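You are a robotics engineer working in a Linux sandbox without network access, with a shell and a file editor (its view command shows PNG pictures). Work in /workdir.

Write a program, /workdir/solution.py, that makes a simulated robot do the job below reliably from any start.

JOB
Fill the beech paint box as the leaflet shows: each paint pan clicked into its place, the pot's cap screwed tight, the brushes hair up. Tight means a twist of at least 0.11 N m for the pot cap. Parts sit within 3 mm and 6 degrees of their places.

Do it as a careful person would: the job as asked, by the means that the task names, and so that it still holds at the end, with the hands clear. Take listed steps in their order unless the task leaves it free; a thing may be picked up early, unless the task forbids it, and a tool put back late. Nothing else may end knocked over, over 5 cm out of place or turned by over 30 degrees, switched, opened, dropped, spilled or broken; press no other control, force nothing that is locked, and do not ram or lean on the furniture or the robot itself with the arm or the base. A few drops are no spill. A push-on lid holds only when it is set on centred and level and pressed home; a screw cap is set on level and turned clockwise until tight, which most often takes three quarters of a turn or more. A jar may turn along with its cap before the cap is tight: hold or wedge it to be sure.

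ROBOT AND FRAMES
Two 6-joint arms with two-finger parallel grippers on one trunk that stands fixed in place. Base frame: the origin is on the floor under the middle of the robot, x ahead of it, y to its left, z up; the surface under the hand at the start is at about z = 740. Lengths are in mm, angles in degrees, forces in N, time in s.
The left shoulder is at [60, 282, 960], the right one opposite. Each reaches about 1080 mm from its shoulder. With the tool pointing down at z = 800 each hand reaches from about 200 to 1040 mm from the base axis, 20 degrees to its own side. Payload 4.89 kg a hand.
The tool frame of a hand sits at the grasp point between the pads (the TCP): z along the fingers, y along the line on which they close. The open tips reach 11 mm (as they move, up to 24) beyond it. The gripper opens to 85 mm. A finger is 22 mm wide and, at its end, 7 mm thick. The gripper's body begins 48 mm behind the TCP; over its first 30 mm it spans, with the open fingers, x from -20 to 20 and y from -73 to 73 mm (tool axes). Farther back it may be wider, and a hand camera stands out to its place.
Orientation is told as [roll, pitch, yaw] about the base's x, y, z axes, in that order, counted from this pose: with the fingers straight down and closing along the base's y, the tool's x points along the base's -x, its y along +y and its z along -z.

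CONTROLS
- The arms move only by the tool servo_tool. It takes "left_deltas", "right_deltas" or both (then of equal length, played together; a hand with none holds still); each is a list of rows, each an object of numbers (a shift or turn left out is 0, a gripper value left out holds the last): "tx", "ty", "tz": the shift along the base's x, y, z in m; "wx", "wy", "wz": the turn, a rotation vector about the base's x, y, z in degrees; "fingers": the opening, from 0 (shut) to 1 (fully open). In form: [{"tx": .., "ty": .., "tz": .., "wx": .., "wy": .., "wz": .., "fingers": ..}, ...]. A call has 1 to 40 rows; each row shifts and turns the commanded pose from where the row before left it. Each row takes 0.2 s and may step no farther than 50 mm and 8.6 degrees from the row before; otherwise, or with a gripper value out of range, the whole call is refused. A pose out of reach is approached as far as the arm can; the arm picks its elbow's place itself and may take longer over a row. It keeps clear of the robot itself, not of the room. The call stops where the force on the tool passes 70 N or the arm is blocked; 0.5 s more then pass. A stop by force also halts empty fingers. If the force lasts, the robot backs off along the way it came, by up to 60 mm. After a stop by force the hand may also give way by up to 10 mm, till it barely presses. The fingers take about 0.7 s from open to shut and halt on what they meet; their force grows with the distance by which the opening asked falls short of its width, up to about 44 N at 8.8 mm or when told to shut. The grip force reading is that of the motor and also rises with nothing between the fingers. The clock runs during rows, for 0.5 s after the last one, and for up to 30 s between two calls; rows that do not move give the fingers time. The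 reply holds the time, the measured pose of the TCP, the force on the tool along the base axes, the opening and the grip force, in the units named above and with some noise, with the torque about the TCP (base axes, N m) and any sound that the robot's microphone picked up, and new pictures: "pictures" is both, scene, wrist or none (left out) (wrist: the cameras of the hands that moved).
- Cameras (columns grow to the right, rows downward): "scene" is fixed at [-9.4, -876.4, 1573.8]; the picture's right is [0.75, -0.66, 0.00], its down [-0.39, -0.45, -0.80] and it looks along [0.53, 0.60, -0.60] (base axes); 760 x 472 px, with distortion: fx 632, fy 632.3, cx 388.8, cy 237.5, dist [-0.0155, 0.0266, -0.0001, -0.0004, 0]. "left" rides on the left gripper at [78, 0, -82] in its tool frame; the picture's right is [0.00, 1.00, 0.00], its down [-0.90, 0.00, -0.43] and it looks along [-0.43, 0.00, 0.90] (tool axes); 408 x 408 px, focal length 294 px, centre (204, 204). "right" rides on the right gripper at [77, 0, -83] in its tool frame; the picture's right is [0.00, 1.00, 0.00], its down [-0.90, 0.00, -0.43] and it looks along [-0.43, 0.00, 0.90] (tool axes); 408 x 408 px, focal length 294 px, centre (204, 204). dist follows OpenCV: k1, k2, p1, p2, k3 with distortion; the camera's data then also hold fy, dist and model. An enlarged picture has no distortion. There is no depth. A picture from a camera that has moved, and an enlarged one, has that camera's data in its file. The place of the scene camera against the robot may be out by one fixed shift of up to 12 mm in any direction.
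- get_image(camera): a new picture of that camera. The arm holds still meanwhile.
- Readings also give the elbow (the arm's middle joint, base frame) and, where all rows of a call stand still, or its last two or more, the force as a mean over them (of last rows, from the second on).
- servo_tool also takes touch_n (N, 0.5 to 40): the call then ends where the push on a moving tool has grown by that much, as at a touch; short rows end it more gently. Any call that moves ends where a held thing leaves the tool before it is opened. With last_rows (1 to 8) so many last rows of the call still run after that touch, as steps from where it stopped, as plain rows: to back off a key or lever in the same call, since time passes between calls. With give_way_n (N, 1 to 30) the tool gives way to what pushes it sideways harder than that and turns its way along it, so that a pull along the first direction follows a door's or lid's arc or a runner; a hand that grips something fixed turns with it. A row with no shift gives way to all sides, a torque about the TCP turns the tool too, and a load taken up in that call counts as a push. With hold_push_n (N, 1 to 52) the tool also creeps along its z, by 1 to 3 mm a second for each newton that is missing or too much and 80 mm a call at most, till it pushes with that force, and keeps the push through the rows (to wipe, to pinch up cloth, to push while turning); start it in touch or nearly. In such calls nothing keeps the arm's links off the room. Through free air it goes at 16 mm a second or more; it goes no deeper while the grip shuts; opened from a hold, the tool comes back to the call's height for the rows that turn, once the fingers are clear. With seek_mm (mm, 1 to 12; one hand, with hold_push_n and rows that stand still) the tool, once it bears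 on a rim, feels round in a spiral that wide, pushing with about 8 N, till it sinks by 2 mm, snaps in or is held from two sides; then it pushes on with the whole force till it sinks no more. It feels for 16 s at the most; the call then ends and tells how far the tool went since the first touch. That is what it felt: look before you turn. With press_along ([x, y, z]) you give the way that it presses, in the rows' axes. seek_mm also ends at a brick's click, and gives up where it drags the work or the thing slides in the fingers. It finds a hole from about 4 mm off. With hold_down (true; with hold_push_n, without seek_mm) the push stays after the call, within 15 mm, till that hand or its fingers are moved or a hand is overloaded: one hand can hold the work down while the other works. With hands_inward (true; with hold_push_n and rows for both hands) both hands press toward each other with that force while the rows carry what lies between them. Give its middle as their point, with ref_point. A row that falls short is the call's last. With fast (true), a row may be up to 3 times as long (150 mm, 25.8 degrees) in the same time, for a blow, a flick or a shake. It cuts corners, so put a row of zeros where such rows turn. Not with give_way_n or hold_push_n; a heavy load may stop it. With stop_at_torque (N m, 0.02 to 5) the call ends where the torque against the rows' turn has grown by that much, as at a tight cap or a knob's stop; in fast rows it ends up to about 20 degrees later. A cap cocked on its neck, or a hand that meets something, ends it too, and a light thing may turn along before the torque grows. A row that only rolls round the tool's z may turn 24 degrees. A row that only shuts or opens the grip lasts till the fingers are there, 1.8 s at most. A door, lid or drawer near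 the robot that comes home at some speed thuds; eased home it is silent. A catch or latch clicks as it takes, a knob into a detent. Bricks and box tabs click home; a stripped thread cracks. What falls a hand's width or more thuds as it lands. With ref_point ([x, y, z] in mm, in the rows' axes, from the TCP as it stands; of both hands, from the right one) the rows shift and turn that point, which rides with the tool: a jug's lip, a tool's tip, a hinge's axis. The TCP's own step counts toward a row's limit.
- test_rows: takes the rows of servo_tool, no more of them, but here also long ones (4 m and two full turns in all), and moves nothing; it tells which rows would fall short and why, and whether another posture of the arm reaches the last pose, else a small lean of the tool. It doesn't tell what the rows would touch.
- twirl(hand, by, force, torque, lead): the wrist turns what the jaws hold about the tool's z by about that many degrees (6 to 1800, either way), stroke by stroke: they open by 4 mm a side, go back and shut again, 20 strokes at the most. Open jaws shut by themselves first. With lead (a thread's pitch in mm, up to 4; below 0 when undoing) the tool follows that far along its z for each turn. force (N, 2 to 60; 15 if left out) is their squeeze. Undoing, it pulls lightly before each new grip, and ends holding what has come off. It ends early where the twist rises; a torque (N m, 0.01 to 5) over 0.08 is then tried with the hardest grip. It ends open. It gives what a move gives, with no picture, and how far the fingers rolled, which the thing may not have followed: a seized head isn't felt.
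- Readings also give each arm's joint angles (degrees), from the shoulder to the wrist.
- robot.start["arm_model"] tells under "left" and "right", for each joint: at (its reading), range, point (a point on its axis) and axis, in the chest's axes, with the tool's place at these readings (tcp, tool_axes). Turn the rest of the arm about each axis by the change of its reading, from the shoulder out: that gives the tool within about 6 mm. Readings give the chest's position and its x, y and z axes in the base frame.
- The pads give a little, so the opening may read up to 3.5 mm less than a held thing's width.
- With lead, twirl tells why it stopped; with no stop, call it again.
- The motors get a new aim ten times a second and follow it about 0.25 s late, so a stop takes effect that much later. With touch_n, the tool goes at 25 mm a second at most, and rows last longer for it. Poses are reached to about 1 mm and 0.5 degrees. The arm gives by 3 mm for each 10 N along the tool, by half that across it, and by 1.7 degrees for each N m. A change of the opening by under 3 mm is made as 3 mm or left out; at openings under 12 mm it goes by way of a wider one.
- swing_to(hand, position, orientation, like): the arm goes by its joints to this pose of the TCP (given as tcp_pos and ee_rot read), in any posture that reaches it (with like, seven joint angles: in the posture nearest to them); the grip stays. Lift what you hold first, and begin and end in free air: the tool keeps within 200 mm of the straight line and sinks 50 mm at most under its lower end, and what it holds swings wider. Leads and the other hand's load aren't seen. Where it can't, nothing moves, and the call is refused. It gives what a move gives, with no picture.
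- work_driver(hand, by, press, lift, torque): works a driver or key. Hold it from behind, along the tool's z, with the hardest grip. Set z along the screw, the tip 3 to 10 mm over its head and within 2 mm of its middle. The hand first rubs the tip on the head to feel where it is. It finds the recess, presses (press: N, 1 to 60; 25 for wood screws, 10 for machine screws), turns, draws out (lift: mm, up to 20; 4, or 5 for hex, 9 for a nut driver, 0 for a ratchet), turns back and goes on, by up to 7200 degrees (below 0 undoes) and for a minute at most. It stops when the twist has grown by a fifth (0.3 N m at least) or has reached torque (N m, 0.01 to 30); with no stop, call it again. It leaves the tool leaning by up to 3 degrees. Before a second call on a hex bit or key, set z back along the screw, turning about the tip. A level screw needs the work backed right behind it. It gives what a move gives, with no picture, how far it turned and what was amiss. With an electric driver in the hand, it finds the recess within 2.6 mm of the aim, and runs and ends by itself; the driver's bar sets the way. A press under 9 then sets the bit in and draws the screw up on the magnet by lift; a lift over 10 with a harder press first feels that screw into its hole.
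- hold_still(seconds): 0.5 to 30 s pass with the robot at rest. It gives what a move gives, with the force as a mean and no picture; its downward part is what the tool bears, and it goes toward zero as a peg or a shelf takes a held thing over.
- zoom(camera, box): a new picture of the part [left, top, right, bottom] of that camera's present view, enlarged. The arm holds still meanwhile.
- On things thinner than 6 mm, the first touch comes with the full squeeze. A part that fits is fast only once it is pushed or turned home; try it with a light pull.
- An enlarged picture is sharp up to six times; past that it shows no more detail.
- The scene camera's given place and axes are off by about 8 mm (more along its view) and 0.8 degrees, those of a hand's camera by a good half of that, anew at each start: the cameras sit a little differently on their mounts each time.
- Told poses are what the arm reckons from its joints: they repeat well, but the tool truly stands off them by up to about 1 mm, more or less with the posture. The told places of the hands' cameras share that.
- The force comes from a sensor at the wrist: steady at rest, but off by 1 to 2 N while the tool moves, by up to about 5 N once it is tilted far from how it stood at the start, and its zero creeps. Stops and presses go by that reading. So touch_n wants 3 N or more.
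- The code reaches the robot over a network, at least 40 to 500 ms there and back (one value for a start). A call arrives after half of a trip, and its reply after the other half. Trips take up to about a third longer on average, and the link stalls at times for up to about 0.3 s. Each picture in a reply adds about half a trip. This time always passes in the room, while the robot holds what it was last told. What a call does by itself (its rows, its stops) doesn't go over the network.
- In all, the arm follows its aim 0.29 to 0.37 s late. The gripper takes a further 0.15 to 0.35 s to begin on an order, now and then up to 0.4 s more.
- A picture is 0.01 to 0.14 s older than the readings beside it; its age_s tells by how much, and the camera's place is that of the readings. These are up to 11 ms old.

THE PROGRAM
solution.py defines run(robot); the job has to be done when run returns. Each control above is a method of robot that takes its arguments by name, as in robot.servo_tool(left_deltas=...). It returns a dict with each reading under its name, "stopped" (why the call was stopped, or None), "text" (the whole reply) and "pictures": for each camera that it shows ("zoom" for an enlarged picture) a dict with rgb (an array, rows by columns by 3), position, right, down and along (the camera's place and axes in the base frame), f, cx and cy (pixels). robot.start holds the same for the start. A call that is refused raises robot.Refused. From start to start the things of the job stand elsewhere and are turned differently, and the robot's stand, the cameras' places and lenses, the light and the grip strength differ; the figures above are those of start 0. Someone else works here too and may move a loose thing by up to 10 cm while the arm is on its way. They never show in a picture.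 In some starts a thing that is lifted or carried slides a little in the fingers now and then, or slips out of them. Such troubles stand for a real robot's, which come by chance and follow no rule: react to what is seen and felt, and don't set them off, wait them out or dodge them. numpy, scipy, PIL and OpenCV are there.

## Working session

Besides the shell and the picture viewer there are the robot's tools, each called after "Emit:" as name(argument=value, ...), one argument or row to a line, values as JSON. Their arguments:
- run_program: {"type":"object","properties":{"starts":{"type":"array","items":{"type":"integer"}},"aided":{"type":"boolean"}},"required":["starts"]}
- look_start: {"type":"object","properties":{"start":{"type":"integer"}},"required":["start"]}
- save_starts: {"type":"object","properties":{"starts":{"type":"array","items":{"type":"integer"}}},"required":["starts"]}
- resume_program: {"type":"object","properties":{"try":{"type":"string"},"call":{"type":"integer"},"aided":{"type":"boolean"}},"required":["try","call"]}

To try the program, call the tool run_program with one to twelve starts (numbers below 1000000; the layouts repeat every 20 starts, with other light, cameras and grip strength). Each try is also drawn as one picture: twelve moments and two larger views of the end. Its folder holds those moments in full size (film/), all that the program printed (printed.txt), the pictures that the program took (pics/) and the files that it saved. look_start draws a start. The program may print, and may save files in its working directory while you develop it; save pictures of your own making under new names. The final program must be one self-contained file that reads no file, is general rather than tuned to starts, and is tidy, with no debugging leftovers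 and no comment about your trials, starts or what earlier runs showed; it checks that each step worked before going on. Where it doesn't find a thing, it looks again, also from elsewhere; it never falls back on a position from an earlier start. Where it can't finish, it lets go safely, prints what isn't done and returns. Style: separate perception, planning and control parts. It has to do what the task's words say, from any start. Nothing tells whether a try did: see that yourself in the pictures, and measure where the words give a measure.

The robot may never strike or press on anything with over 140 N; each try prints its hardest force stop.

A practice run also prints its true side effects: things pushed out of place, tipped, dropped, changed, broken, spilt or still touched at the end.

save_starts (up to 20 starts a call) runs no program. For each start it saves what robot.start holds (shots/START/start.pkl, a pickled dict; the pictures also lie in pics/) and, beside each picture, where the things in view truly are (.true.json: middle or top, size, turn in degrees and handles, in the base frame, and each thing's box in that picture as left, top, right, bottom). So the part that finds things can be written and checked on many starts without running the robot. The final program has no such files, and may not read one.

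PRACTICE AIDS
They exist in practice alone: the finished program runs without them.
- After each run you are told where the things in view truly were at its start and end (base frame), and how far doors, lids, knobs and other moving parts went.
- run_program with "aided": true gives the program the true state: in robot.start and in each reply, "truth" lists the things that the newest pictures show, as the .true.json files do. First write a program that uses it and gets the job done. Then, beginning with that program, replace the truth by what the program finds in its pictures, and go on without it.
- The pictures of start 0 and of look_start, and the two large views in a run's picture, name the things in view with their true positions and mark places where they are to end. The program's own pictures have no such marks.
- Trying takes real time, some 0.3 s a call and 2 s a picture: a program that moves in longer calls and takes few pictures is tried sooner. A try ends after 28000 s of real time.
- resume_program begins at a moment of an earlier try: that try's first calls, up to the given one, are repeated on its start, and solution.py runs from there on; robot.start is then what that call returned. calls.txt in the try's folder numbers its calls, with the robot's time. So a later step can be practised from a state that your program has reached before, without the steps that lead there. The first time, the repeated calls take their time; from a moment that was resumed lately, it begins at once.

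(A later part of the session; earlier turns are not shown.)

```bash
cd /workdir; cat dev/p6*.py dev/debug.py dev/exp7.py
```

```text
class Gauge:
    """Measures from close by: the thing to be taken, the thing held, and its place in the box."""

    def __init__(self, world):
        self.world = world
        self.support = 0.0      # how well the held thing's fit was borne out when it was taken

    def lying(self, arm, thing):
        """Measures the thing, which has to lie about where it was seen."""
        shape, pose = thing.shape, thing.pose
        if abs(shape.lowest(pose) - arm.table) < 2.5:
            pose = shape.lowered(pose, arm.table)
        middle = shape.middle(pose)
        poses = [swivelled(pose, middle, Z * turn * 80 / shape.radius)
                 for turn in (0, -1, 1, -2, 2)]
        picture = arm.look(middle, 2 * shape.radius + 30)
        seen = sighting(picture, shape, poses, 7, (5, 5, 0.5, 0.3, 0.3, 6),
                        self.world.screens(thing), 0.5)
        log('lying', thing.name, round(seen.quality, 2), P6(inverse(pose) @ seen.pose))
        if seen.quality < 0.4 or not has_its_colour([picture], self.world, thing, seen.pose):
            raise lose(thing, "it is not where it was")
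        thing.pose = seen.pose

    def close_up(self, arm):
        """A picture of the held thing, and its fit there; it can only lie off along the pads."""
        shape, pose = arm.thing.shape, arm.thing.pose
        picture = arm.look(shape.middle(pose), 2 * shape.radius + 35)
        closing, screens = arm.pose[:3, 1], self.world.screens(arm.thing)
        up = pose[:3, :3] @ arm.source[2, :3]
        return picture, fit(
            [picture], shape, search(picture, shape, [arm.thing.pose], 4, 0.35, screens)[1],
            (0.7, 0.5, 0.35), (3, 0.01, 0.02, 0.01, 0.1, 0.01), screens, arm.thing.pose,
            np.c_[np.cross(closing, up), closing, up])

    def grip(self, arm, thing, grasp):
        """Measures the thing, now centred between the pads, while it still lies on its support."""
        closing = arm.pose[:3, 1]
        pose = swivelled(thing.pose, grasp[:3, 3], turn_between(grasp[:3, 1], closing))
        arm.source = shifted(pose, closing * (
            (arm.pose[:3, 3] - grasp[:3, 3]) @ closing + arm.eye.middle))
        arm.hold(thing, arm.source)
        _, result = self.close_up(arm)
        log('grip', round(result.support, 2), round(result.length), P6(inverse(thing.pose) @ result.pose), P6(inverse(arm.pose) @ result.pose))
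        self.support = result.support
        if result.support > 0.3:
            arm.hold(thing, result.pose)

    def box(self, arm, pictures):
        """Measures the box, which has to stand about where it was seen."""
        world = self.world

        def fitted(pose):
            result = fit(pictures, BOX, pose, (2, 1, 0.5), (10, 10, 0.8, 0.15, 0.15, 4),
                         world.parts(), level((*pose[:2, 3], arm.table), yaw_of(pose)))
            return replace(result, tolerance=0.8)

        seen = fitted(world.box)
        if seen.support < 0.85:
            poses = [world.box @ turned(Z * yaw) for yaw in (0, -2, 2, -4, 4)]
            pose = search(pictures[0], BOX, poses, 12, 1.5, world.parts())[1]
            seen = max(seen, fitted(pose), key=attrgetter("support"))
        log('box', round(seen.support, 2), round(seen.length), P6(inverse(world.box) @ seen.pose))
        if seen.support < 0.68:
            world.box_doubt = 110.0
            raise Trouble("the box is not where it was")
        world.move_box(seen.pose)

    def over_seat(self, arm, trusting):
        """Measures the box, and checks that the held thing still sits in the fingers as it did."""
        shape, (near, result) = arm.thing.shape, self.close_up(arm)
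        slide = norm(shape.middle(result.pose) - shape.middle(arm.thing.pose))
        log('load', round(result.support, 2), round(slide, 2), P6(inverse(arm.thing.pose) @ result.pose))
        self.box(arm, [arm.look(), near])
        if not trusting and (slide > (2.0 if shape.slender else 0.8)
                             or result.support < 0.65 * self.support):
            raise Trouble("it slid in the fingers")

    def seated(self, arm, thing):
        """Measures the thing in its place, where it has to be."""
        world, shape, home = self.world, thing.shape, self.world.home(thing, thing.pose)
        result = fit([arm.look(shape.middle(home), 2 * shape.radius + 25)], shape, home,
                     (1.5, 1, 0.7), (3, 3, 0.3, 1, 1, 2), world.screens(thing))
        log('seated', round(result.support, 2), round(result.length), P6(inverse(home) @ result.pose), np.array(world.off_home(thing, result.pose)))
        top = Z * shape.size[2]
        thing.pose = shifted(home, (apply(result.pose, top) - apply(home, top)) * [1, 1, 0])
        if result.support < 0.5 or not world.on_seat(thing, result.pose):
            raise lose(thing, "it does not sit in its place")


class Handler:
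    """Takes things up, puts them in their places and fastens them."""

    def __init__(self, world, mover):
        self.world, self.mover, self.gauge = world, mover, Gauge(world)

    def planner(self, thing):
        return Planner(self.world, self.mover.arms, thing)

    def height(self, thing):
        return self.world.off_home(thing, thing.pose)[1]

    def advance(self, thing, afresh):
        """Takes the thing into its place, or a step nearer to it."""
        arm = None
        if self.world.in_hole(thing, thing.pose):
            self.straighten(thing)
        elif not self.world.on_seat(thing, thing.pose):
            thing.fast = False
            transfer = self.approach(thing, partial(Planner.carry, afresh=afresh))
            if not transfer.width:
                self.drag(thing, transfer)
                return
            arm = self.take(thing, transfer)
            arm.rise(HOVER)
            if not transfer.home:
                self.set_down(arm, transfer.goal)
                return
            self.put_home(arm, transfer.goal, trusting=afresh)
        elif thing.shape is CAP and not thing.fast:
            arm = self.take(thing, self.approach(thing, Planner.regrip))
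            self.screw(arm)
            arm.let_go()
        if thing.shape is PAN and not thing.fast:
            arm = self.press(thing)
        if arm and not thing.shape.slender:
            self.gauge.seated(arm, thing)
        thing.done = True

    def approach(self, thing, plan):
        """Brings a hand over the thing as planned, and measures the thing from there."""
        for _ in range(4):
            transfer, expected = plan(self.planner(thing)), thing.pose
            if transfer is None:
                raise lose(thing, "no hand can get at it")
            log('plan', thing.name, transfer.arm.side, transfer.home, P6(transfer.hold), round(transfer.width), thing.shape.middle(transfer.goal))
            self.mover.send(transfer.arm, shifted(expected @ transfer.hold, Z * HOVER),
                            transfer.opening if transfer.width else 0)
            self.gauge.lying(transfer.arm, thing)
            if apart(expected, thing.pose) < 3:
                return transfer
        raise lose(thing, "it does not keep its place")

    def drag(self, thing, transfer):
        """Draws the thing along under the shut fingers; afterwards it has to be looked for."""
        arm, way = transfer.arm, (transfer.goal - thing.pose)[:3, 3]
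        arm.feel_down(HOVER + 30, step=5)
        brief(arm, 'drag from')
        arm.play(line(arm.pose, shifted(arm.pose, way), 4), hold_push_n=3)
        brief(arm, 'drag to')
        arm.rise(HOVER)
        thing.pose, thing.lost = transfer.goal, True

    def take(self, thing, transfer):
        """Shuts the fingers on the thing; if that fails, the hand comes up again."""
        arm, shape, grasp = transfer.arm, thing.shape, thing.pose @ transfer.hold
        arm.go(shifted(grasp, Z * (HOVER - 10)))
        if arm.feel(grasp, step=5):
            brief(arm, 'met')
            arm.barred.append(grasp)
            arm.go(shifted(grasp, Z * HOVER))
            raise lose(thing, "the fingers met something")
        arm.fingers(0)
        brief(arm, 'gripped')
        narrower = transfer.width - arm.gap
        on_its_side = shape is ERASER and transfer.width < 20 and 2.6 < narrower < 5
        if -2 < narrower < 4.5 and not on_its_side:
            self.gauge.grip(arm, thing, grasp)
            return arm
        arm.fingers(transfer.opening)
        arm.rise(HOVER)
        if on_its_side:
            thing.pose = shape.lowered(swivelled(
                thing.pose, shape.middle(thing.pose), thing.pose[:3, 0] * 90), arm.table)
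            raise Trouble("it lies on its side")
        raise lose(thing, "the fingers did not get hold of it")

    def set_down(self, arm, pose):
        """Sets the held thing down at this pose."""
        thing = arm.thing
        self.mover.send(arm, shifted(pose @ inverse(arm.held), Z * HOVER))
        self.lower_and_let_go(arm)
        thing.lost = abs(thing.pose[2, 3] - pose[2, 3]) > 6
        thing.pose = shifted(pose, (thing.pose - pose)[:3, 3] * [1, 1, 0])

    def lower_and_let_go(self, arm):
        arm.feel_down(arm.thing.shape.lowest(arm.thing.pose) - self.world.table + 8, step=4)
        brief(arm, 'set down')
        arm.let_go()

    def put_back(self, arm):
        """Frees the hand: the thing goes back where it came from or, failing that, straight down."""
        world, thing = self.world, arm.thing
        try:
            if thing.base and world.on_seat(thing, thing.pose):
                arm.let_go()
            else:
                arm.rise(max(0, HOVER - self.height(thing)))
                self.set_down(arm, self.planner(thing).put_back(arm))
        except Trouble:
            thing.lost = True
            if arm.thing:
                self.lower_and_let_go(arm)

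    def line_up(self, arm, trusting):
        """Brings the held thing to a little above its seat, always from straight above."""
        world, thing = self.world, arm.thing
        for _ in range(3):
            goal = shifted(world.home(thing, thing.pose), Z * (thing.depth + 4))
            pose = goal @ inverse(arm.held)
            if norm(rotvec(pose @ inverse(arm.pose))) < 0.7:
                pose = shifted(arm.pose, (goal - thing.pose)[:3, 3])
            above = shifted(pose, 6 * Z)
            arm.move(line(arm.pose, above, LOADED_STEP) + [above] + line(above, pose, 3))
            self.gauge.over_seat(arm, trusting)
            miss = inverse(world.home(thing, thing.pose)) @ thing.pose
            log('miss', P6(miss))
            if norm(miss[:2, 3]) < (0.7 if thing.shape.slender else 0.45) \
                    and norm(rotvec(miss)) < 1.5:
                return

    def insert(self, arm, trusting):
        """Lowers the held thing into its seat; on the rim, it feels round for the way in."""
        thing = arm.thing
        for _ in range(3):
            self.line_up(arm, trusting)
            arm.feel_down(thing.depth + 12)
            brief(arm, f'touch at {self.height(thing):.1f} {(inverse(self.world.home(thing, thing.pose)) @ thing.pose)[:2, 3]}')
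            if self.height(thing) > thing.entered:
                arm.feel_down(thing.depth + 12, force=10)
                brief(arm, f'firmer {self.height(thing):.1f}')
            if self.height(thing) > thing.depth - 1.2 and self.height(thing) > thing.entered:
                arm.feel_round()
                brief(arm, f'sought {self.height(thing):.1f}')
            if self.height(thing) < thing.entered:
                return
            arm.rise(thing.depth + 8 - self.height(thing))
        raise Trouble("it does not go in")

    def put_home(self, arm, goal, trusting):
        thing = arm.thing
        self.mover.send(arm, shifted(goal @ inverse(arm.held), Z * HOVER))
        self.gauge.over_seat(arm, trusting)
        arm.heard = ""
        self.insert(arm, trusting)
        if thing.shape is PAN:
            if "snap" not in arm.heard:
                arm.feel_down(25, 24, 2)
                brief(arm, f'press {self.height(thing):.1f}')
            thing.fast = "snap" in arm.heard
        if thing.shape is CAP:
            self.screw(arm)
        arm.let_go()

    def straighten(self, brush):
        """Shuts the fingers for a moment on a brush that leans in its hole."""
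        if self.world.on_seat(brush, brush.pose):
            return
        transfer = self.planner(brush).righting()
        if transfer is None:
            raise Trouble("no hand can get at it")
        arm = transfer.arm
        log('righting', arm.side, P6(transfer.hold), brush.pose[:3, 2], (transfer.goal @ transfer.hold)[:3, 1])
        self.mover.send(arm, transfer.goal @ transfer.hold @ frame(-Z * HOVER), 30)
        self.gauge.box(arm, [arm.look()])
        if not arm.feel(self.world.home(brush) @ transfer.hold @ frame(-Y * arm.eye.middle)):
            arm.fingers(0)
            brief(arm, 'righted')
        arm.let_go()
        brush.pose = self.world.home(brush)

    def press(self, pan):
        """Presses a pan that lies in its slot home with the shut fingers."""
        arm = self.approach(pan, Planner.press).arm
        arm.heard = ""
        for _ in range(2):
            if "snap" not in arm.heard:
                arm.feel_down(HOVER + 14, step=5)
                brief(arm, 'on top')
                arm.push_down(50)
        arm.rise(HOVER - 15)
        pan.fast = True
        return arm

    def screw(self, arm):
        """Turns the held cap clockwise, stroke by stroke, until it is down and tight."""
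        cap = arm.thing
        for _ in range(12):
            if self.twist(arm, free_roll(self.world, arm, cap, -6), 6, 0.12):
                if self.height(cap) > 2.2:
                    self.twist(arm, free_roll(self.world, arm, cap, 6)[:30], 4, 0.5)
                    continue
                if self.twist(arm, free_roll(self.world, arm, cap, -1.5)[:14], 12, 0.2):
                    cap.fast = True
                    return
            self.change_grip(arm)
        raise Trouble("it does not get tight")

    def twist(self, arm, poses, push, torque):
        """Turns through the poses under a push; tells whether the twist grew to the torque."""
        arm.play(poses, hold_push_n=push, stop_at_torque=torque)
        brief(arm, f'stroke {len(poses)} j6 {arm.joints[5]:.0f} h {self.height(arm.thing):.1f}')
        return bool(poses) and "torque" in arm.stopped

    def change_grip(self, arm):
        """Opens the fingers, turns the hand back as far as it goes and takes the cap again."""
        cap, pose, gap = arm.thing, arm.pose, arm.gap
        arm.thing = None
        arm.fingers(gap + 9)
        arm.rise(4)
        arm.move(free_roll(self.world, arm, cap, 8))
        arm.rise(pose[2, 3] - arm.pose[2, 3])
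        arm.fingers(0)
        brief(arm, 'regripped')
        if abs(arm.gap - gap) > 3:
            arm.fingers(gap + 9)
            arm.rise(HOVER)
            raise lose(cap, "the fingers did not get hold of it")
        arm.hold(cap, cap.pose)


class Job:
    """The leaflet's steps in their order, each checked and, if need be, tried again."""

    def __init__(self, robot):
        self.world = World(things_in_order())
        self.mover = Mover(self.world, [Arm(robot, side) for side in ("left", "right")])
        self.scout, self.handler = Scout(self.world, self.mover), Handler(self.world, self.mover)

    def free_hands(self):
        for arm in self.mover.arms:
            if arm.thing:
                self.handler.put_back(arm)

    def fill_in(self, thing):
        """Works on the thing until it is in its place; after each trouble it looks again."""
        troubles, shaken = 0, False
        for arm in self.mover.arms:
            arm.barred.clear()
        for _ in range(16):
            try:
                if shaken:
                    self.free_hands()
                    self.scout.check_box()
                    if troubles % 4 == 0:
                        self.scout.take_stock()
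                if thing.lost:
                    self.scout.find(thing)
                afresh, shaken = shaken and troubles % 3 == 0, False
                self.handler.advance(thing, afresh)
                if thing.done and thing.shape.slender:
                    self.scout.inspect([thing])
            except Trouble as trouble:
                print(f"The {thing.name}: {trouble}.")
                log('TROUBLE', thing.name, trouble)
                troubles, shaken = troubles + 1, True
            if thing.done or troubles == 9:
                break
        insist(self.free_hands)

    def fill_box(self):
        insist(self.scout.survey)
        for _ in range(3):
            for thing in self.world.things:
                TAG[0] = thing.name
                if not thing.done and (thing.base is None or thing.base.done):
                    self.fill_in(thing)
            insist(partial(self.scout.inspect, [thing for thing in self.world.things if thing.done]))
            if all(thing.done for thing in self.world.things):
                break

    def finish(self):
        try:
            insist(self.free_hands)
            for arm in self.mover.busy_first():
                insist(partial(self.mover.park, arm))
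        except Trouble as trouble:
            print(f"The hands could not be parked, as {trouble}.")
        undone = [thing.name for thing in self.world.things if not thing.done]
        print("Not done: " + ", ".join(undone) if undone else "The paint box is filled.")


def run(robot):
    job = Job(robot)
    try:
        job.fill_box()
    except Trouble as trouble:
        print(f"Stopped, as {trouble}.")
    finally:
        job.finish()


# ---- development only ----
import pickle as _pk, time as _tm, traceback as _tb
np.set_printoptions(precision=2,suppress=True,linewidth=200)
PICS=[]; TAG=['']; TRUTH=[None]
def P6(T): return np.r_[T[:3,3],rotvec(T)]
_look=Arm.look
def _look2(self,point=None,width=None):
    p=_look(self,point,width); p.index=len(PICS); w=WORLD[0]
    PICS.append(dict(rgb=p.rgb.astype(np.uint8),told=p.told,f=p.told_focus,centre=p.centre,gap=p.gap,side=self.side,mount=self.eye.mount,error=self.eye.error,scale=self.eye.scale,doubt=self.eye.doubt,middle=self.eye.middle,tt=self.eye.table_tint,truth=TRUTH[0],tag=TAG[0],tcp=self.pose,point=point,width=width,held=self.held,source=self.source,thing=self.thing and self.thing.name,box=w.box,table=w.table,leaflet=w.leaflet,rests=dict(w.brush_rests),things={t.name:(t.pose,t.done) for t in w.things}))
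    return p
Arm.look=_look2
WORLD=[]
_winit=World.__init__
def _winit2(self,*a,**k): _winit(self,*a,**k); WORLD[:]=[self]
World.__init__=_winit2
CLOCK=[0,None,0]
_read=Arm.read
def _read2(self,reply):
    _read(self,reply); CLOCK[0]=reply['clock']; CLOCK[1]=reply; self.reply=reply
Arm.read=_read2
_LOG=open('log.txt','w')
def log(*a):
    print(f'[{CLOCK[0]:.0f}s p{len(PICS)}]',*a,file=_LOG,flush=True)
def brief(arm,tag=''):
    r=arm.reply; s=arm.side
    log(tag,r[s+'_tcp_pos'],r[s+'_ee_rot'],'F',r[s+'_wrist_force'],'M',r[s+'_moment'],'gap',r[s+'_finger_gap'],r[s+'_grip_force'],'|',(r['stopped'] or '')[:70],r.get('heard',''))
def dump():
    w=WORLD[0]
    _pk.dump(dict(pics=PICS,box=w.box,leaflet=w.leaflet,table=w.table,things={t.name:t.pose for t in w.things}),open('data.pkl','wb'))
_run=run
def run(robot):
    try: MAIN(robot)
    except Exception: _tb.print_exc()
    finally: dump(); print('cpu',_tm.process_time(),'clock',CLOCK[0],'pics',len(PICS))
MAIN=_run
CALLS=[0]; CHECK={}
class _Count:
    def __init__(s,r): s.r=r; s.start=r.start; s.Refused=r.Refused
    def __getattr__(s,n):
        f=getattr(s.r,n)
        def g(**k):
            CALLS[0]+=1; r=f(**k); TRUTH[0]=r.get('truth'); return r
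        return g
def checkpoint(job,tag):
    w=job.world
    CHECK[CALLS[0]]=dict(tag=tag,box=w.box,table=w.table,leaflet=w.leaflet,rests=dict(w.brush_rests),things={t.name:(t.pose,t.done,t.fast,t.lost) for t in w.things},
        arms=[dict(mount=a.eye.mount,error=a.eye.error,scale=a.eye.scale,doubt=a.eye.doubt,middle=a.eye.middle,tt=a.eye.table_tint,bias=a.bias,busy=a.busy,table=a.table,kin=dict(a.kinematics.__dict__),wide=dict(rgb=np.zeros((408,408,3),np.uint8),position=a.wide.told[:3,3],right=a.wide.told[:3,0],down=a.wide.told[:3,1],along=a.wide.told[:3,2],f=a.wide.told_focus,cx=204,cy=204)) for a in job.mover.arms])
    _pk.dump(CHECK,open('check.pkl','wb')); log('checkpoint',CALLS[0],tag)
_fill=Job.fill_in
def _fill2(self,thing): checkpoint(self,thing.name); _fill(self,thing)
Job.fill_in=_fill2
_insp=Scout.inspect
def _insp2(self,things):
    if len(things)>1: TAG[0]='inspect'; checkpoint(self,'inspect')
    return _insp(self,things)
Scout.inspect=_insp2
def restore(robot,c):
    job=Job.__new__(Job); w=job.world=World(things_in_order(),c['table'],c['box'],0.0,c['leaflet'],c['rests']); arms=[]
    for t in w.things: t.pose,t.done,t.fast,t.lost=c['things'][t.name]
    for side,d in zip(('left','right'),c['arms']):
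        a=Arm.__new__(Arm); a.robot=robot; a.side=side; a.kinematics=Kinematics.__new__(Kinematics); a.kinematics.__dict__.update(d['kin'])
        a.bias,a.busy,a.table=d['bias'],d['busy'],d['table']; a.thing=a.held=a.source=None; a.heard=''; a.barred=[]
        a.eye=Eye(d['mount'],d['error'],d['scale'],d['doubt'],d['middle'],d['tt']); a.read(robot.start); a.wide=Picture(d['wide'],a.eye,85); arms.append(a)
    job.mover=Mover(w,arms); job.scout=Scout(w,job.mover); job.handler=Handler(w,job.mover); job.scout.survey=lambda:None
    return job
def named(w,n): return [t for t in w.things if t.name.startswith(n)][0]
MAIN=lambda robot:_run(_Count(robot))
def true_name(t): return {'eraser':'block eraser','dish':'mixing dish','pot':'square water pot','cap':'pot cap'}.get(t.name,t.name.replace(' pan',' paint pan').replace(' brush',' paintbrush'))
_exam=Scout.examine
def _exam2(self,thing,middle,reach):
    _exam(self,thing,middle,reach)
    for x in TRUTH[0] or []:
        if x['name']==true_name(thing): log('   true',x['centre'],'tilt',x.get('tilt'),'in box',apply(inverse(self.world.box),x['centre']).round(),'lost' if thing.lost else '')
Scout.examine=_exam2

_put=Handler.put_home; DROPPED=set(); RNG=[]
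def _put2(self,arm,goal,trusting):
    thing,w=arm.thing,self.world
    if not RNG: RNG.append(np.random.default_rng(int(w.box[0,3]*100)))
    rng=RNG[0]
    if thing.name not in DROPPED:
        DROPPED.add(thing.name)
        if thing.shape is not PAN or rng.uniform()<.5:
            a,b=arm.pose,goal@inverse(arm.held); u=rng.uniform(.35,1.); big=rng.uniform()<.6 and not thing.shape.slender
            for k in range(40):
                tilt=rng.uniform(65,105) if big and k<25 else rng.uniform(0,45)
                p=a.copy(); p[:3,3]+=(b-a)[:3,3]*u; p[2,3]=w.table+(100 if tilt<45 else 115+k*1.5)
                p[:3,:3]=rot(Z*rng.uniform(-60,60))@p[:3,:3]@rot(Y*tilt*rng.choice([-1,1]))
                other=self.mover.other(arm)
                if reachable(w,arm,p,60,w.obstacles(thing)) and plan_path(w,arm.kinematics,arm.pose,arm.joints,p,arm.gap,w.obstacles(thing)+arm.neighbour,arm.load):
                    self.mover.send(arm,p); arm.thing=None; arm.fingers(min(85,arm.gap+30)); arm.send([{}]*3)
                    thing.pose=thing.shape.lowered(thing.pose,arm.table); log('DROP',thing.name,round(tilt),p[:3,3])
                    raise lose(thing,'it was let fall for practice')
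    _put(self,arm,goal,trusting)
Handler.put_home=_put2
```

```bash
cd /workdir; ls runs | tail -8; grep -n "red brush" runs/021_start5/log.txt | head -60; echo; grep -n "met\b" runs/021_start5/log.txt
```

```text
016_start15
017_start13
018_start13
019_start0
020_start13
021_start4
021_start5
021_start6
34:[111s p66] stock red brush 0.78 1.1 [ 548.84 -298.91  756.27]
36:[120s p69]   judge red brush 215 support [0.66 0.86 0.76] length 829 [ 548.35 -299.61  755.87] up [ 1.   -0.01 -0.01]
37:[120s p69]   judge red brush 190 support [0.62 0.83 0.74] length 830 [ 548.31 -299.63  755.77] up [ 0.81 -0.58 -0.01]
38:[120s p69] locate red brush evidence 215 [ 548.35 -299.61  755.87] up [ 1.   -0.01 -0.01]
588:[1495s p369] checkpoint 910 red brush
589:[1495s p369] plan red brush right True [  17.2     0.     60.76   -0.   -117.     -0.  ] 9 [524.94  93.44 829.91]
590:[1502s p370] lying red brush 0.59 [ 0.02  0.84 -0.31  1.45 -0.01 -0.  ]
592:[1507s p370] TROUBLE red brush the fingers met something
594:[1510s p373] find red brush [ 549.   -299.02  757.9 ] 105
595:[1517s p376]   judge red brush 74 support [0.6  0.57 0.62] length 764 [ 575.18 -248.41  760.54] up [ 1.   -0.03  0.06]
596:[1517s p376]   judge red brush 24 support [0.54 0.48 0.56] length 864 [ 557.29 -324.18  755.78] up [ 1.   -0.01 -0.01]
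597:[1517s p376]   judge red brush 53 support [0.62 0.52 0.54] length 838 [ 535.08 -266.31  756.57] up [1.   0.03 0.01]
598:[1517s p376]   judge red brush 242 support [0.87 0.84 0.64] length 857 [ 547.29 -298.34  756.11] up [ 1.   -0.02 -0.01]
599:[1517s p376]   judge red brush 127 support [0.72 0.61 0.66] length 769 [ 569.88 -257.11  761.66] up [ 1.   -0.04  0.07]
600:[1517s p376]   judge red brush 39 support [0.57 0.56 0.5 ] length 866 [ 555.37 -319.14  755.58] up [ 0.75  0.66 -0.02]
601:[1517s p376]   judge red brush 77 support [0.57 0.59 0.61] length 849 [ 539.77 -278.59  756.46] up [ 1.   -0.02  0.01]
602:[1517s p376]   judge red brush 254 support [0.87 0.84 0.68] length 857 [ 547.29 -298.31  755.97] up [ 0.76  0.65 -0.01]
603:[1517s p376] locate red brush evidence 254 [ 547.29 -298.31  755.97] up [ 0.76  0.65 -0.01]
604:[1537s p379]   judge red brush 161 support [0.71 0.61 0.77] length 823 [ 547.58 -298.54  756.09] up [ 1.    0.02 -0.01]
605:[1537s p379]   judge red brush 157 support [0.7  0.61 0.77] length 825 [ 547.58 -298.55  756.12] up [ 0.69  0.73 -0.01]
606:[1537s p379] locate red brush evidence 161 [ 547.58 -298.54  756.09] up [ 1.    0.02 -0.01]
609:[1537s p379] plan red brush right True [ 16.27   0.    54.58  -0.   -99.    -0.  ] 9 [524.06  94.57 829.4 ]
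610:[1543s p380] lying red brush 0.6 [ 0.02 -0.39  0.07  0.08 -0.01  0.  ]
612:[1548s p380] TROUBLE red brush the fingers met something
614:[1551s p383] find red brush [ 548.06 -298.43  757.9 ] 105
615:[1558s p386]   judge red brush 68 support [0.59 0.62 0.56] length 767 [ 572.85 -252.9   759.95] up [ 1.   -0.02  0.03]
616:[1558s p386]   judge red brush 4 support [0.54 0.5  0.48] length 866 [ 556.88 -322.44  756.01] up [ 1.   -0.   -0.01]
617:[1558s p386]   judge red brush 50 support [0.58 0.54 0.55] length 839 [ 535.94 -267.75  756.81] up [1.   0.02 0.01]
618:[1558s p386]   judge red brush 241 support [0.89 0.82 0.64] length 857 [ 547.46 -298.17  756.4 ] up [ 1.   -0.02 -0.01]
619:[1558s p386]   judge red brush 173 support [0.77 0.68 0.72] length 770 [ 567.1  -263.15  761.75] up [0.98 0.18 0.07]
620:[1558s p386]   judge red brush 85 support [0.65 0.56 0.58] length 865 [ 554.25 -315.75  756.19] up [ 0.78  0.63 -0.01]
621:[1558s p386]   judge red brush 72 support [0.59 0.58 0.58] length 851 [ 540.12 -278.61  756.83] up [1.   0.02 0.02]
622:[1558s p386]   judge red brush 241 support [0.9  0.83 0.62] length 857 [ 547.45 -298.19  756.43] up [ 0.74  0.67 -0.01]
623:[1558s p386] locate red brush evidence 241 [ 547.46 -298.17  756.4 ] up [ 1.   -0.02 -0.01]
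624:[1579s p389]   judge red brush 146 support [0.67 0.62 0.75] length 823 [ 547.63 -298.47  755.7 ] up [ 1.    0.03 -0.01]
625:[1579s p389]   judge red brush 148 support [0.64 0.66 0.75] length 823 [ 547.59 -298.45  755.7 ] up [ 0.82  0.57 -0.01]
626:[1579s p389] locate red brush evidence 148 [ 547.59 -298.45  755.7 ] up [ 0.82  0.57 -0.01]
629:[1579s p389] plan red brush left True [ 16.27   0.    54.58  -0.   -99.    -0.  ] 9 [524.11  93.95 829.4 ]
630:[1591s p390] lying red brush 0.64 [ 0.11 -0.45 -0.79 -0.09 -0.01  0.  ]
632:[1595s p390] TROUBLE red brush the fingers met something
634:[1598s p393] find red brush [ 547.64 -297.59  757.9 ] 105
635:[1610s p396]   judge red brush 38 support [0.64 0.61 0.42] length 715 [ 572.44 -257.88  744.16] up [ 1.   -0.    0.03]
636:[1610s p396]   judge red brush 19 support [0.57 0.51 0.48] length 844 [ 555.76 -320.49  755.79] up [ 1.    0.   -0.01]
637:[1610s p396]   judge red brush 25 support [0.55 0.54 0.5 ] length 827 [ 535.32 -266.42  756.59] up [ 1.   -0.02  0.02]
638:[1610s p396]   judge red brush 257 support [0.87 0.85 0.71] length 833 [ 547.25 -298.21  756.11] up [ 1.    0.01 -0.01]
639:[1610s p396]   judge red brush 76 support [0.62 0.7  0.48] length 772 [ 565.84 -266.71  757.38] up [0.98 0.15 0.1 ]
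640:[1610s p396]   judge red brush 45 support [0.58 0.55 0.52] length 843 [ 555.13 -318.64  755.93] up [ 0.83  0.56 -0.01]
641:[1610s p396]   judge red brush 64 support [0.56 0.64 0.53] length 828 [ 539.55 -277.73  756.35] up [ 1.   -0.01  0.01]
642:[1610s p396]   judge red brush 260 support [0.86 0.86 0.71] length 832 [ 547.25 -298.21  756.13] up [ 0.81  0.58 -0.01]
643:[1610s p396] locate red brush evidence 260 [ 547.25 -298.21  756.13] up [ 0.81  0.58 -0.01]
644:[1630s p399]   judge red brush 208 support [0.71 0.8  0.74] length 830 [ 547.52 -298.09  755.79] up [ 1.    0.01 -0.01]
645:[1630s p399]   judge red brush 219 support [0.74 0.79 0.77] length 831 [ 547.53 -298.22  755.99] up [ 0.74  0.67 -0.01]
646:[1630s p399] locate red brush evidence 219 [ 547.53 -298.22  755.99] up [ 0.74  0.67 -0.01]
649:[1630s p399] plan red brush right False [  22.04    0.     52.    127.28    0.   -127.28] 9 [ 380.   -210.    744.25]
650:[1641s p400] lying red brush 0.71 [ 0.04  0.03  0.09  0.04 -0.03  0.  ]
652:[1646s p400] TROUBLE red brush the fingers met something
654:[1685s p418]   judge red brush 221 support [0.82 0.78 0.7 ] length 828 [ 547.5  -298.22  755.71] up [ 1.   -0.   -0.01]
655:[1685s p418]   judge red brush 211 support [0.84 0.72 0.71] length 826 [ 547.52 -298.29  755.78] up [ 0.8   0.6  -0.01]
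656:[1685s p418] locate red brush evidence 221 [ 547.5  -298.22  755.71] up [ 1.   -0.   -0.01]
662:[1695s p421] TROUBLE red brush no hand can get at it

591:[1506s p370] met [548.4, -294.9, 788.8] [0.0, -26.8, 111.2] F [1.2, 0.2, -0.3] M [0.01, 0.18, 0.04] gap 20.1 0.4 | stopped in row 8 (right hand): the force on the tool changed by as muc 
592:[1507s p370] TROUBLE red brush the fingers met something
611:[1546s p380] met [545.2, -288.5, 791.1] [-0.1, -9.2, 111.3] F [0.6, 0.2, 1.0] M [-0.04, 0.05, 0.03] gap 20.4 0.5 | stopped in row 7 (right hand): the force on the tool changed by as muc 
612:[1548s p380] TROUBLE red brush the fingers met something
631:[1594s p390] met [545.1, -287.9, 791.0] [0.1, -8.7, 110.5] F [0.1, -0.8, 4.5] M [0.1, -0.09, -0.01] gap 19.0 0.3 | stopped in row 7 (left hand): the force on the tool changed by as much 
632:[1595s p390] TROUBLE red brush the fingers met something
651:[1645s p400] met [542.9, -285.4, 791.3] [0.3, 0.1, -69.4] F [0.8, 0.4, 1.3] M [-0.05, 0.05, 0.02] gap 16.0 0.1 | stopped in row 8 (right hand): the force on the tool changed by as muc 
652:[1646s p400] TROUBLE red brush the fingers met something
1184:[3002s p648] met [440.0, 123.6, 791.0] [0.0, 34.9, 108.9] F [-1.0, 1.0, 2.1] M [0.1, -0.12, 0.11] gap 16.0 0.0 | stopped in row 8 (right hand): the force on the tool changed by as muc 
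1185:[3003s p648] TROUBLE red brush the fingers met something
```

```bash
cd /workdir; grep -n "blue pan" runs/021_start6/log.txt | head -60; cat dev/lib.py; cat dev/t23.py dev/t31.py dev/resume.py
```

```text
23:[115s p66] stock blue pan 0.85 0.4 [623.76 461.44 745.41]
243:[644s p193] checkpoint 413 blue pan
244:[644s p193] plan blue pan left True [  0.    0.   28.4   0.  180.    0. ] 30 [477.61  35.37 766.02]
245:[647s p194] lying blue pan 0.84 [-0.28  0.16  0.43 -0.   -0.15 -0.1 ]
248:[661s p195] DROP blue pan 17 [516.5  152.6  839.93]
249:[661s p195] TROUBLE blue pan it was let fall for practice
251:[663s p198] find blue pan [516.51 147.12 757.93] 105
252:[670s p201]   judge blue pan 64 support [0.63 0.74 0.81] length 283 [503.14  89.96 759.63] up [ 0.05 -0.01 -1.  ]
253:[670s p201]   judge blue pan 43 support [0.75 0.66 0.54] length 282 [593.62  87.03 759.97] up [-0.09 -0.04 -1.  ]
254:[670s p201]   judge blue pan 19 support [0.6  0.45 0.66] length 285 [548.65  88.48 759.41] up [ 0.01 -0.01 -1.  ]
255:[670s p201]   judge blue pan 1 support [0.39 0.5  0.63] length 298 [477.13  92.54 760.76] up [ 0.06  0.08 -1.  ]
256:[670s p201]   judge blue pan 41 support [0.74 0.77 0.59] length 220 [477.76  35.04 760.25] up [ 0.01  0.02 -1.  ]
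257:[670s p201]   judge blue pan 243 support [0.83 0.87 0.83] length 702 [519.99 149.94 745.65] up [-0. -0.  1.]
258:[670s p201]   judge blue pan 7 support [0.45 0.55 0.65] length 132 [502.2   88.52 758.27] up [ 0.17 -0.14 -0.97]
259:[670s p201]   judge blue pan 12 support [0.17 0.84 0.66] length 217 [548.    86.14 760.79] up [ 0.05 -0.2  -0.98]
260:[670s p201]   judge blue pan 21 support [0.58 0.74 0.61] length 154 [477.63  92.88 757.65] up [-0.3  -0.02 -0.96]
261:[670s p201]   judge blue pan 8 support [0.45 0.72 0.45] length 235 [476.12  37.89 762.16] up [-0.27  0.13 -0.95]
262:[670s p201]   judge blue pan 51 support [0.5  0.59 0.64] length 669 [518.63 149.16 746.95] up [-0.29 -0.12  0.95]
263:[670s p201] locate blue pan evidence 243 [519.99 149.94 745.65] up [-0. -0.  1.]
264:[692s p204]   judge blue pan 282 support [0.93 0.92 0.86] length 699 [519.9  150.27 745.6 ] up [-0.01 -0.01  1.  ]
265:[692s p204]   judge blue pan 94 support [0.59 0.8  0.52] length 693 [520.73 150.71 745.48] up [0.16 0.05 0.99]
266:[692s p204] locate blue pan evidence 282 [519.9  150.27 745.6 ] up [-0.01 -0.01  1.  ]
269:[692s p204] plan blue pan left False [  0.     0.    26.33 127.28 127.28   0.  ] 19 [500.   210.   744.83]
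270:[703s p205] lying blue pan 0.85 [ 0.31 -0.2   0.36 -0.07 -0.    0.  ]
274:[718s p206] plan blue pan left True [  0.    0.   28.4   0.  180.    0. ] 30 [477.75  34.71 765.93]
275:[721s p207] lying blue pan 0.83 [-0.22  0.41  0.47 -0.   -0.15  0.02]
845:[2684s p717] at_home blue pan 569 [0.12 0.08 0.34]
1009:[3728s p993] at_home blue pan 626 [0.1  0.29 0.28]
1161:[4756s p1261] at_home blue pan 0 [0.09 0.15 0.16]
import sys,glob,pickle,time,json,re
sys.path.insert(0,'/workdir/dev')
for _f in sorted(glob.glob('/workdir/dev/p[0-9]_*.py')): exec(compile(open(_f).read(),_f,'exec'))
from show import montage
TAG=['']
VERBOSE=[True]
def log(*a):
    if VERBOSE[0]: print(*a)
def brief(*a): pass
np.set_printoptions(precision=3,suppress=True,linewidth=190)
def overlay(pic,items,sc=1.0,bodies=(),matches=()):
    im=cv2.resize(pic.rgb.astype(np.uint8),None,fx=sc,fy=sc,interpolation=cv2.INTER_CUBIC)
    for shape,pose in items:
        _,px,n,l=visible_edges(pic,shape,pose,[pic.hand,*bodies])
        for u in ((px+.5)*sc-.5).round().astype(int): cv2.circle(im,tuple(map(int,u)),1,(255,0,0),-1) if sc>1.3 else cv2.line(im,tuple(map(int,u)),tuple(map(int,u)),(255,0,0))
    for m in matches:
        if m.picture is pic:
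            for u,w in zip(((m.pixels+.5)*sc-.5).round().astype(int),m.weights):
                if w>0: cv2.line(im,tuple(map(int,u)),tuple(map(int,u)),(0,255,0))
    return im
def told_mount(start,side):
    T=frame(start[side+'_tcp_pos'],Rotation.from_euler('xyz',start[side+'_ee_rot'],degrees=True).as_matrix()@FINGERS_DOWN)
    return inverse(T)@camera_pose(start['pictures'][side])
def load_start(s): return pickle.load(open(f'/workdir/shots/{s%20}/start.pkl','rb'))
def truths(s):
    out={}
    for f in glob.glob(f'/workdir/shots/{s%20}/pics/*.true.json'):
        d=json.load(open(f)); d=d if isinstance(d,list) else d.get('things',d)
        for t in d: out[t['name']]=t
    return out
def P6(T): return np.r_[T[:3,3],rotvec(T)]
def load_run(name):
    D=pickle.load(open(f'/workdir/runs/{name}/data.pkl','rb')); out=[]
    for d in D['pics']:
        T=d['told']; e=Eye(d['mount'],d['error'],d['scale'],d['doubt'],d.get('middle',0),d.get('tt',(0.07,0,4.9)))
        p=Picture(dict(rgb=d['rgb'],position=T[:3,3],right=T[:3,0],down=T[:3,1],along=T[:3,2],f=d['f'],cx=d['centre'][0]+.5,cy=d['centre'][1]+.5),e,d['gap'])
        p.d=d; p.tag=d['tag']; out.append(p)
    return D,out
SH={t.name:t.shape for t in things_in_order()}

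def world_at(p):
    d=p.d; w=World(things_in_order(),d['table'],d['box'],0.0,d['leaflet'],d['rests'])
    for t in w.things: t.pose,t.done=d['things'][t.name]
    return w
def named(w,n): return [t for t in w.things if t.name.startswith(n)][0]
# t23.py RUN name "[idx]" reach : reruns locate
exec(open('dev/lib.py').read())
D,P=load_run(sys.argv[1]); idx=eval(sys.argv[3]); w=world_at(P[idx[0]]); t=named(w,sys.argv[2]); t.pose=None; t0=time.time()
pose=locate([P[i] for i in idx],w,t,P[idx[0]].d['point'],int(sys.argv[4])); print(time.time()-t0)
montage([overlay(P[i],[(t.shape,pose)] if pose is not None else [],1.5) for i in idx],3,'viz/m.png',1)
exec(open('/workdir/dev/lib.py').read())
D,P=load_run(sys.argv[1]); idx=eval(sys.argv[2])
ims=[cv2.resize(P[i].rgb.astype(np.uint8),(408,408)) for i in idx]
for i,im in zip(idx,ims): cv2.putText(im,str(i),(5,18),0,.6,(255,0,0),2)
while len(ims)%4: ims.append(0*ims[0])
cv2.imwrite('/workdir/viz/m.png',np.vstack([np.hstack(ims[k:k+4]) for k in range(0,len(ims),4)])[...,::-1])
# usage: resume.py RUN TAG [exp.py]  -> builds solution.py that resumes at that checkpoint
import sys,pickle,base64,zlib,subprocess
C=pickle.load(open(f'/workdir/runs/{sys.argv[1]}/check.pkl','rb'))
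k=[k for k,c in C.items() if c['tag'].startswith(sys.argv[2])][0]
open('/workdir/dev/_res.py','w').write(f'''
import base64 as _b, zlib as _z
_C=_pk.loads(_z.decompress(_b.b64decode({base64.b64encode(zlib.compress(pickle.dumps(C[k])))!r})))
def EXP(job):
    try: job.fill_box()
    finally: job.finish()
def MAIN(robot):
    CALLS[0]={k}; EXP(restore(_Count(robot),_C))
''')
subprocess.run(['/workdir/dev/build.sh','dev/debug.py','dev/_res.py']+sys.argv[3:]); print('call',k)
```

```bash
cd /workdir; sed -n 1150,1190p runs/021_start6/log.txt | cut -c1-220; echo ------; sed -n 1170,1200p runs/021_start5/log.txt | cut -c1-220; OMP_NUM_THREADS=1 python3 dev/t31.py 021_start5 "[67,68,369,379,389,399,646,647]"
```

```text
[4732s p1252] locate cap evidence 0 [505.15  89.07 777.29] up [ 0.03  0.04 -1.  ]
[4732s p1252] TROUBLE cap it is nowhere to be seen
[4732s p1252] checkpoint 2632 inspect
[4747s p1255] view_box 0.93 [ 0.16 -0.23  0.24 -0.05  0.11 -0.07]
[4752s p1258] view_box 0.93 [ 0.24 -0.31 -0.01  0.23 -0.01 -0.01]
[4756s p1261] view_box 0.95 [ 0.14 -0.32 -0.03  0.15  0.04  0.03]
[4756s p1261] at_home yellow pan 239 [0.23 0.28 0.23]
[4756s p1261] at_home orange pan 283 [0.23 0.31 0.19]
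[4756s p1261] at_home red pan 334 [0.17 0.26 0.18]
[4756s p1261] at_home pink pan 568 [0.09 0.26 0.34]
[4756s p1261] at_home purple pan 559 [0.09 0.3  1.11]
[4756s p1261] at_home blue pan 0 [0.09 0.15 0.16]
[4756s p1261] at_home teal pan 249 [0.24 0.39 0.86]
[4756s p1261] at_home green pan 297 [0.21 0.34 0.64]
[4756s p1261] at_home beige pan 324 [0.18 0.36 0.72]
[4756s p1261] at_home brown pan 488 [0.13 0.32 0.47]
[4756s p1261] at_home grey pan 542 [0.08 0.39 1.08]
[4756s p1261] at_home black pan 457 [0.11 0.22 0.34]
[4756s p1261] at_home eraser 188 [ 0.44 -0.71  0.35]
[4756s p1261] at_home dish 708 [0.25 0.07 0.29]
[4756s p1261] at_home pot 430 [ 0.26 -0.16  1.18]
[4756s p1261] at_home red brush 180 [0.14 0.01 0.02]
[4756s p1261] at_home green brush 268 [0.17 0.32 0.19]
------
[2969s p644]   judge red brush 118 support [0.63 0.65 0.66] length 825 [420.27  33.34 776.35] up [ 0.75  0.66 -0.  ]
[2969s p644]   judge red brush 47 support [0.53 0.64 0.54] length 706 [509.97  74.5  796.22] up [ 0.7  -0.71  0.04]
[2969s p644]   judge red brush 31 support [0.57 0.5  0.55] length 754 [463.88  49.74 769.61] up [ 0.89 -0.43  0.13]
[2969s p644]   judge red brush 17 support [0.56 0.53 0.47] length 744 [442.68 108.43 764.14] up [0.83 0.56 0.01]
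[2969s p644]   judge red brush 201 support [0.88 0.75 0.66] length 743 [454.67  73.84 763.86] up [ 0.8  -0.59 -0.01]
[2969s p644]   judge red brush 188 support [0.88 0.68 0.65] length 759 [454.44  73.85 764.51] up [ 1.   -0.    0.01]
[2969s p644] locate red brush evidence 209 [454.52  73.87 764.22] up [1.   0.02 0.  ]
[2988s p647]   judge red brush 206 support [0.69 0.79 0.81] length 772 [455.02  73.79 764.17] up [ 1.    0.02 -0.01]
[2988s p647]   judge red brush 198 support [0.68 0.8  0.78] length 775 [455.04  73.82 764.27] up [ 0.77 -0.64 -0.01]
[2988s p647] locate red brush evidence 206 [455.02  73.79 764.17] up [ 1.    0.02 -0.01]
[2988s p647]    true [455.0, 74.0, 764.0] tilt 90 in box [-81. -11.  24.] 
[2988s p647]    true [455.0, 74.0, 764.0] tilt 90 in box [-81. -11.  24.] 
[2988s p647] plan red brush right False [ 23.98   0.    13.24   0.   -55.    -0.  ] 9 [410.   240.   744.25]
[2998s p648] lying red brush 0.7 [-0.   -0.2   0.58 -0.03  0.   -0.  ]
[3002s p648] met [440.0, 123.6, 791.0] [0.0, 34.9, 108.9] F [-1.0, 1.0, 2.1] M [0.1, -0.12, 0.11] gap 16.0 0.0 | stopped in row 8 (right hand): the force on the tool changed by as muc 
[3003s p648] TROUBLE red brush the fingers met something
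[3005s p651] view_box 0.92 [-7.19  2.25 -0.05  0.02  0.07 -1.08]
[3005s p651] find red brush [455.37  73.3  757.9 ] 105
[3014s p654]   judge red brush 105 support [0.61 0.79 0.81] length 493 [430.21 -18.55 758.56] up [ 1.   -0.01 -0.  ]
[3014s p654]   judge red brush 42 support [0.54 0.74 0.41] length 717 [421.16  30.37 773.3 ] up [1.   0.04 0.01]
[3014s p654]   judge red brush 15 support [0.52 0.51 0.55] length 583 [460.33  47.45 761.44] up [ 1.    0.   -0.05]
[3014s p654]   judge red brush 33 support [0.6  0.48 0.54] length 846 [445.   101.68 764.26] up [1.   0.01 0.02]
[3014s p654]   judge red brush 220 support [0.87 0.64 0.77] length 843 [454.38  73.65 764.65] up [1.   0.03 0.01]
[3014s p654]   judge red brush 79 support [0.51 0.76 0.78] length 486 [433.36 -26.05 758.77] up [1.   0.07 0.01]
[3014s p654]   judge red brush 102 support [0.66 0.72 0.47] length 834 [420.29  32.96 774.12] up [ 0.95 -0.32 -0.  ]
[3014s p654]   judge red brush 52 support [0.62 0.55 0.52] length 809 [459.95  57.03 771.7 ] up [0.81 0.55 0.19]
[3014s p654]   judge red brush 27 support [0.61 0.42 0.56] length 782 [447.93  93.76 763.35] up [0.7  0.71 0.06]
[3014s p654]   judge red brush 213 support [0.87 0.68 0.71] length 838 [454.72  73.62 763.85] up [ 0.93  0.38 -0.01]
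[3014s p654] locate red brush evidence 220 [454.38  73.65 764.65] up [1.   0.03 0.01]
[3034s p657]   judge red brush 243 support [0.76 0.82 0.8 ] length 827 [455.37  73.47 763.47] up [ 1.    0.02 -0.01]
[3034s p657]   judge red brush 254 support [0.75 0.84 0.83] length 826 [455.33  73.58 763.57] up [ 0.78  0.62 -0.01]
```

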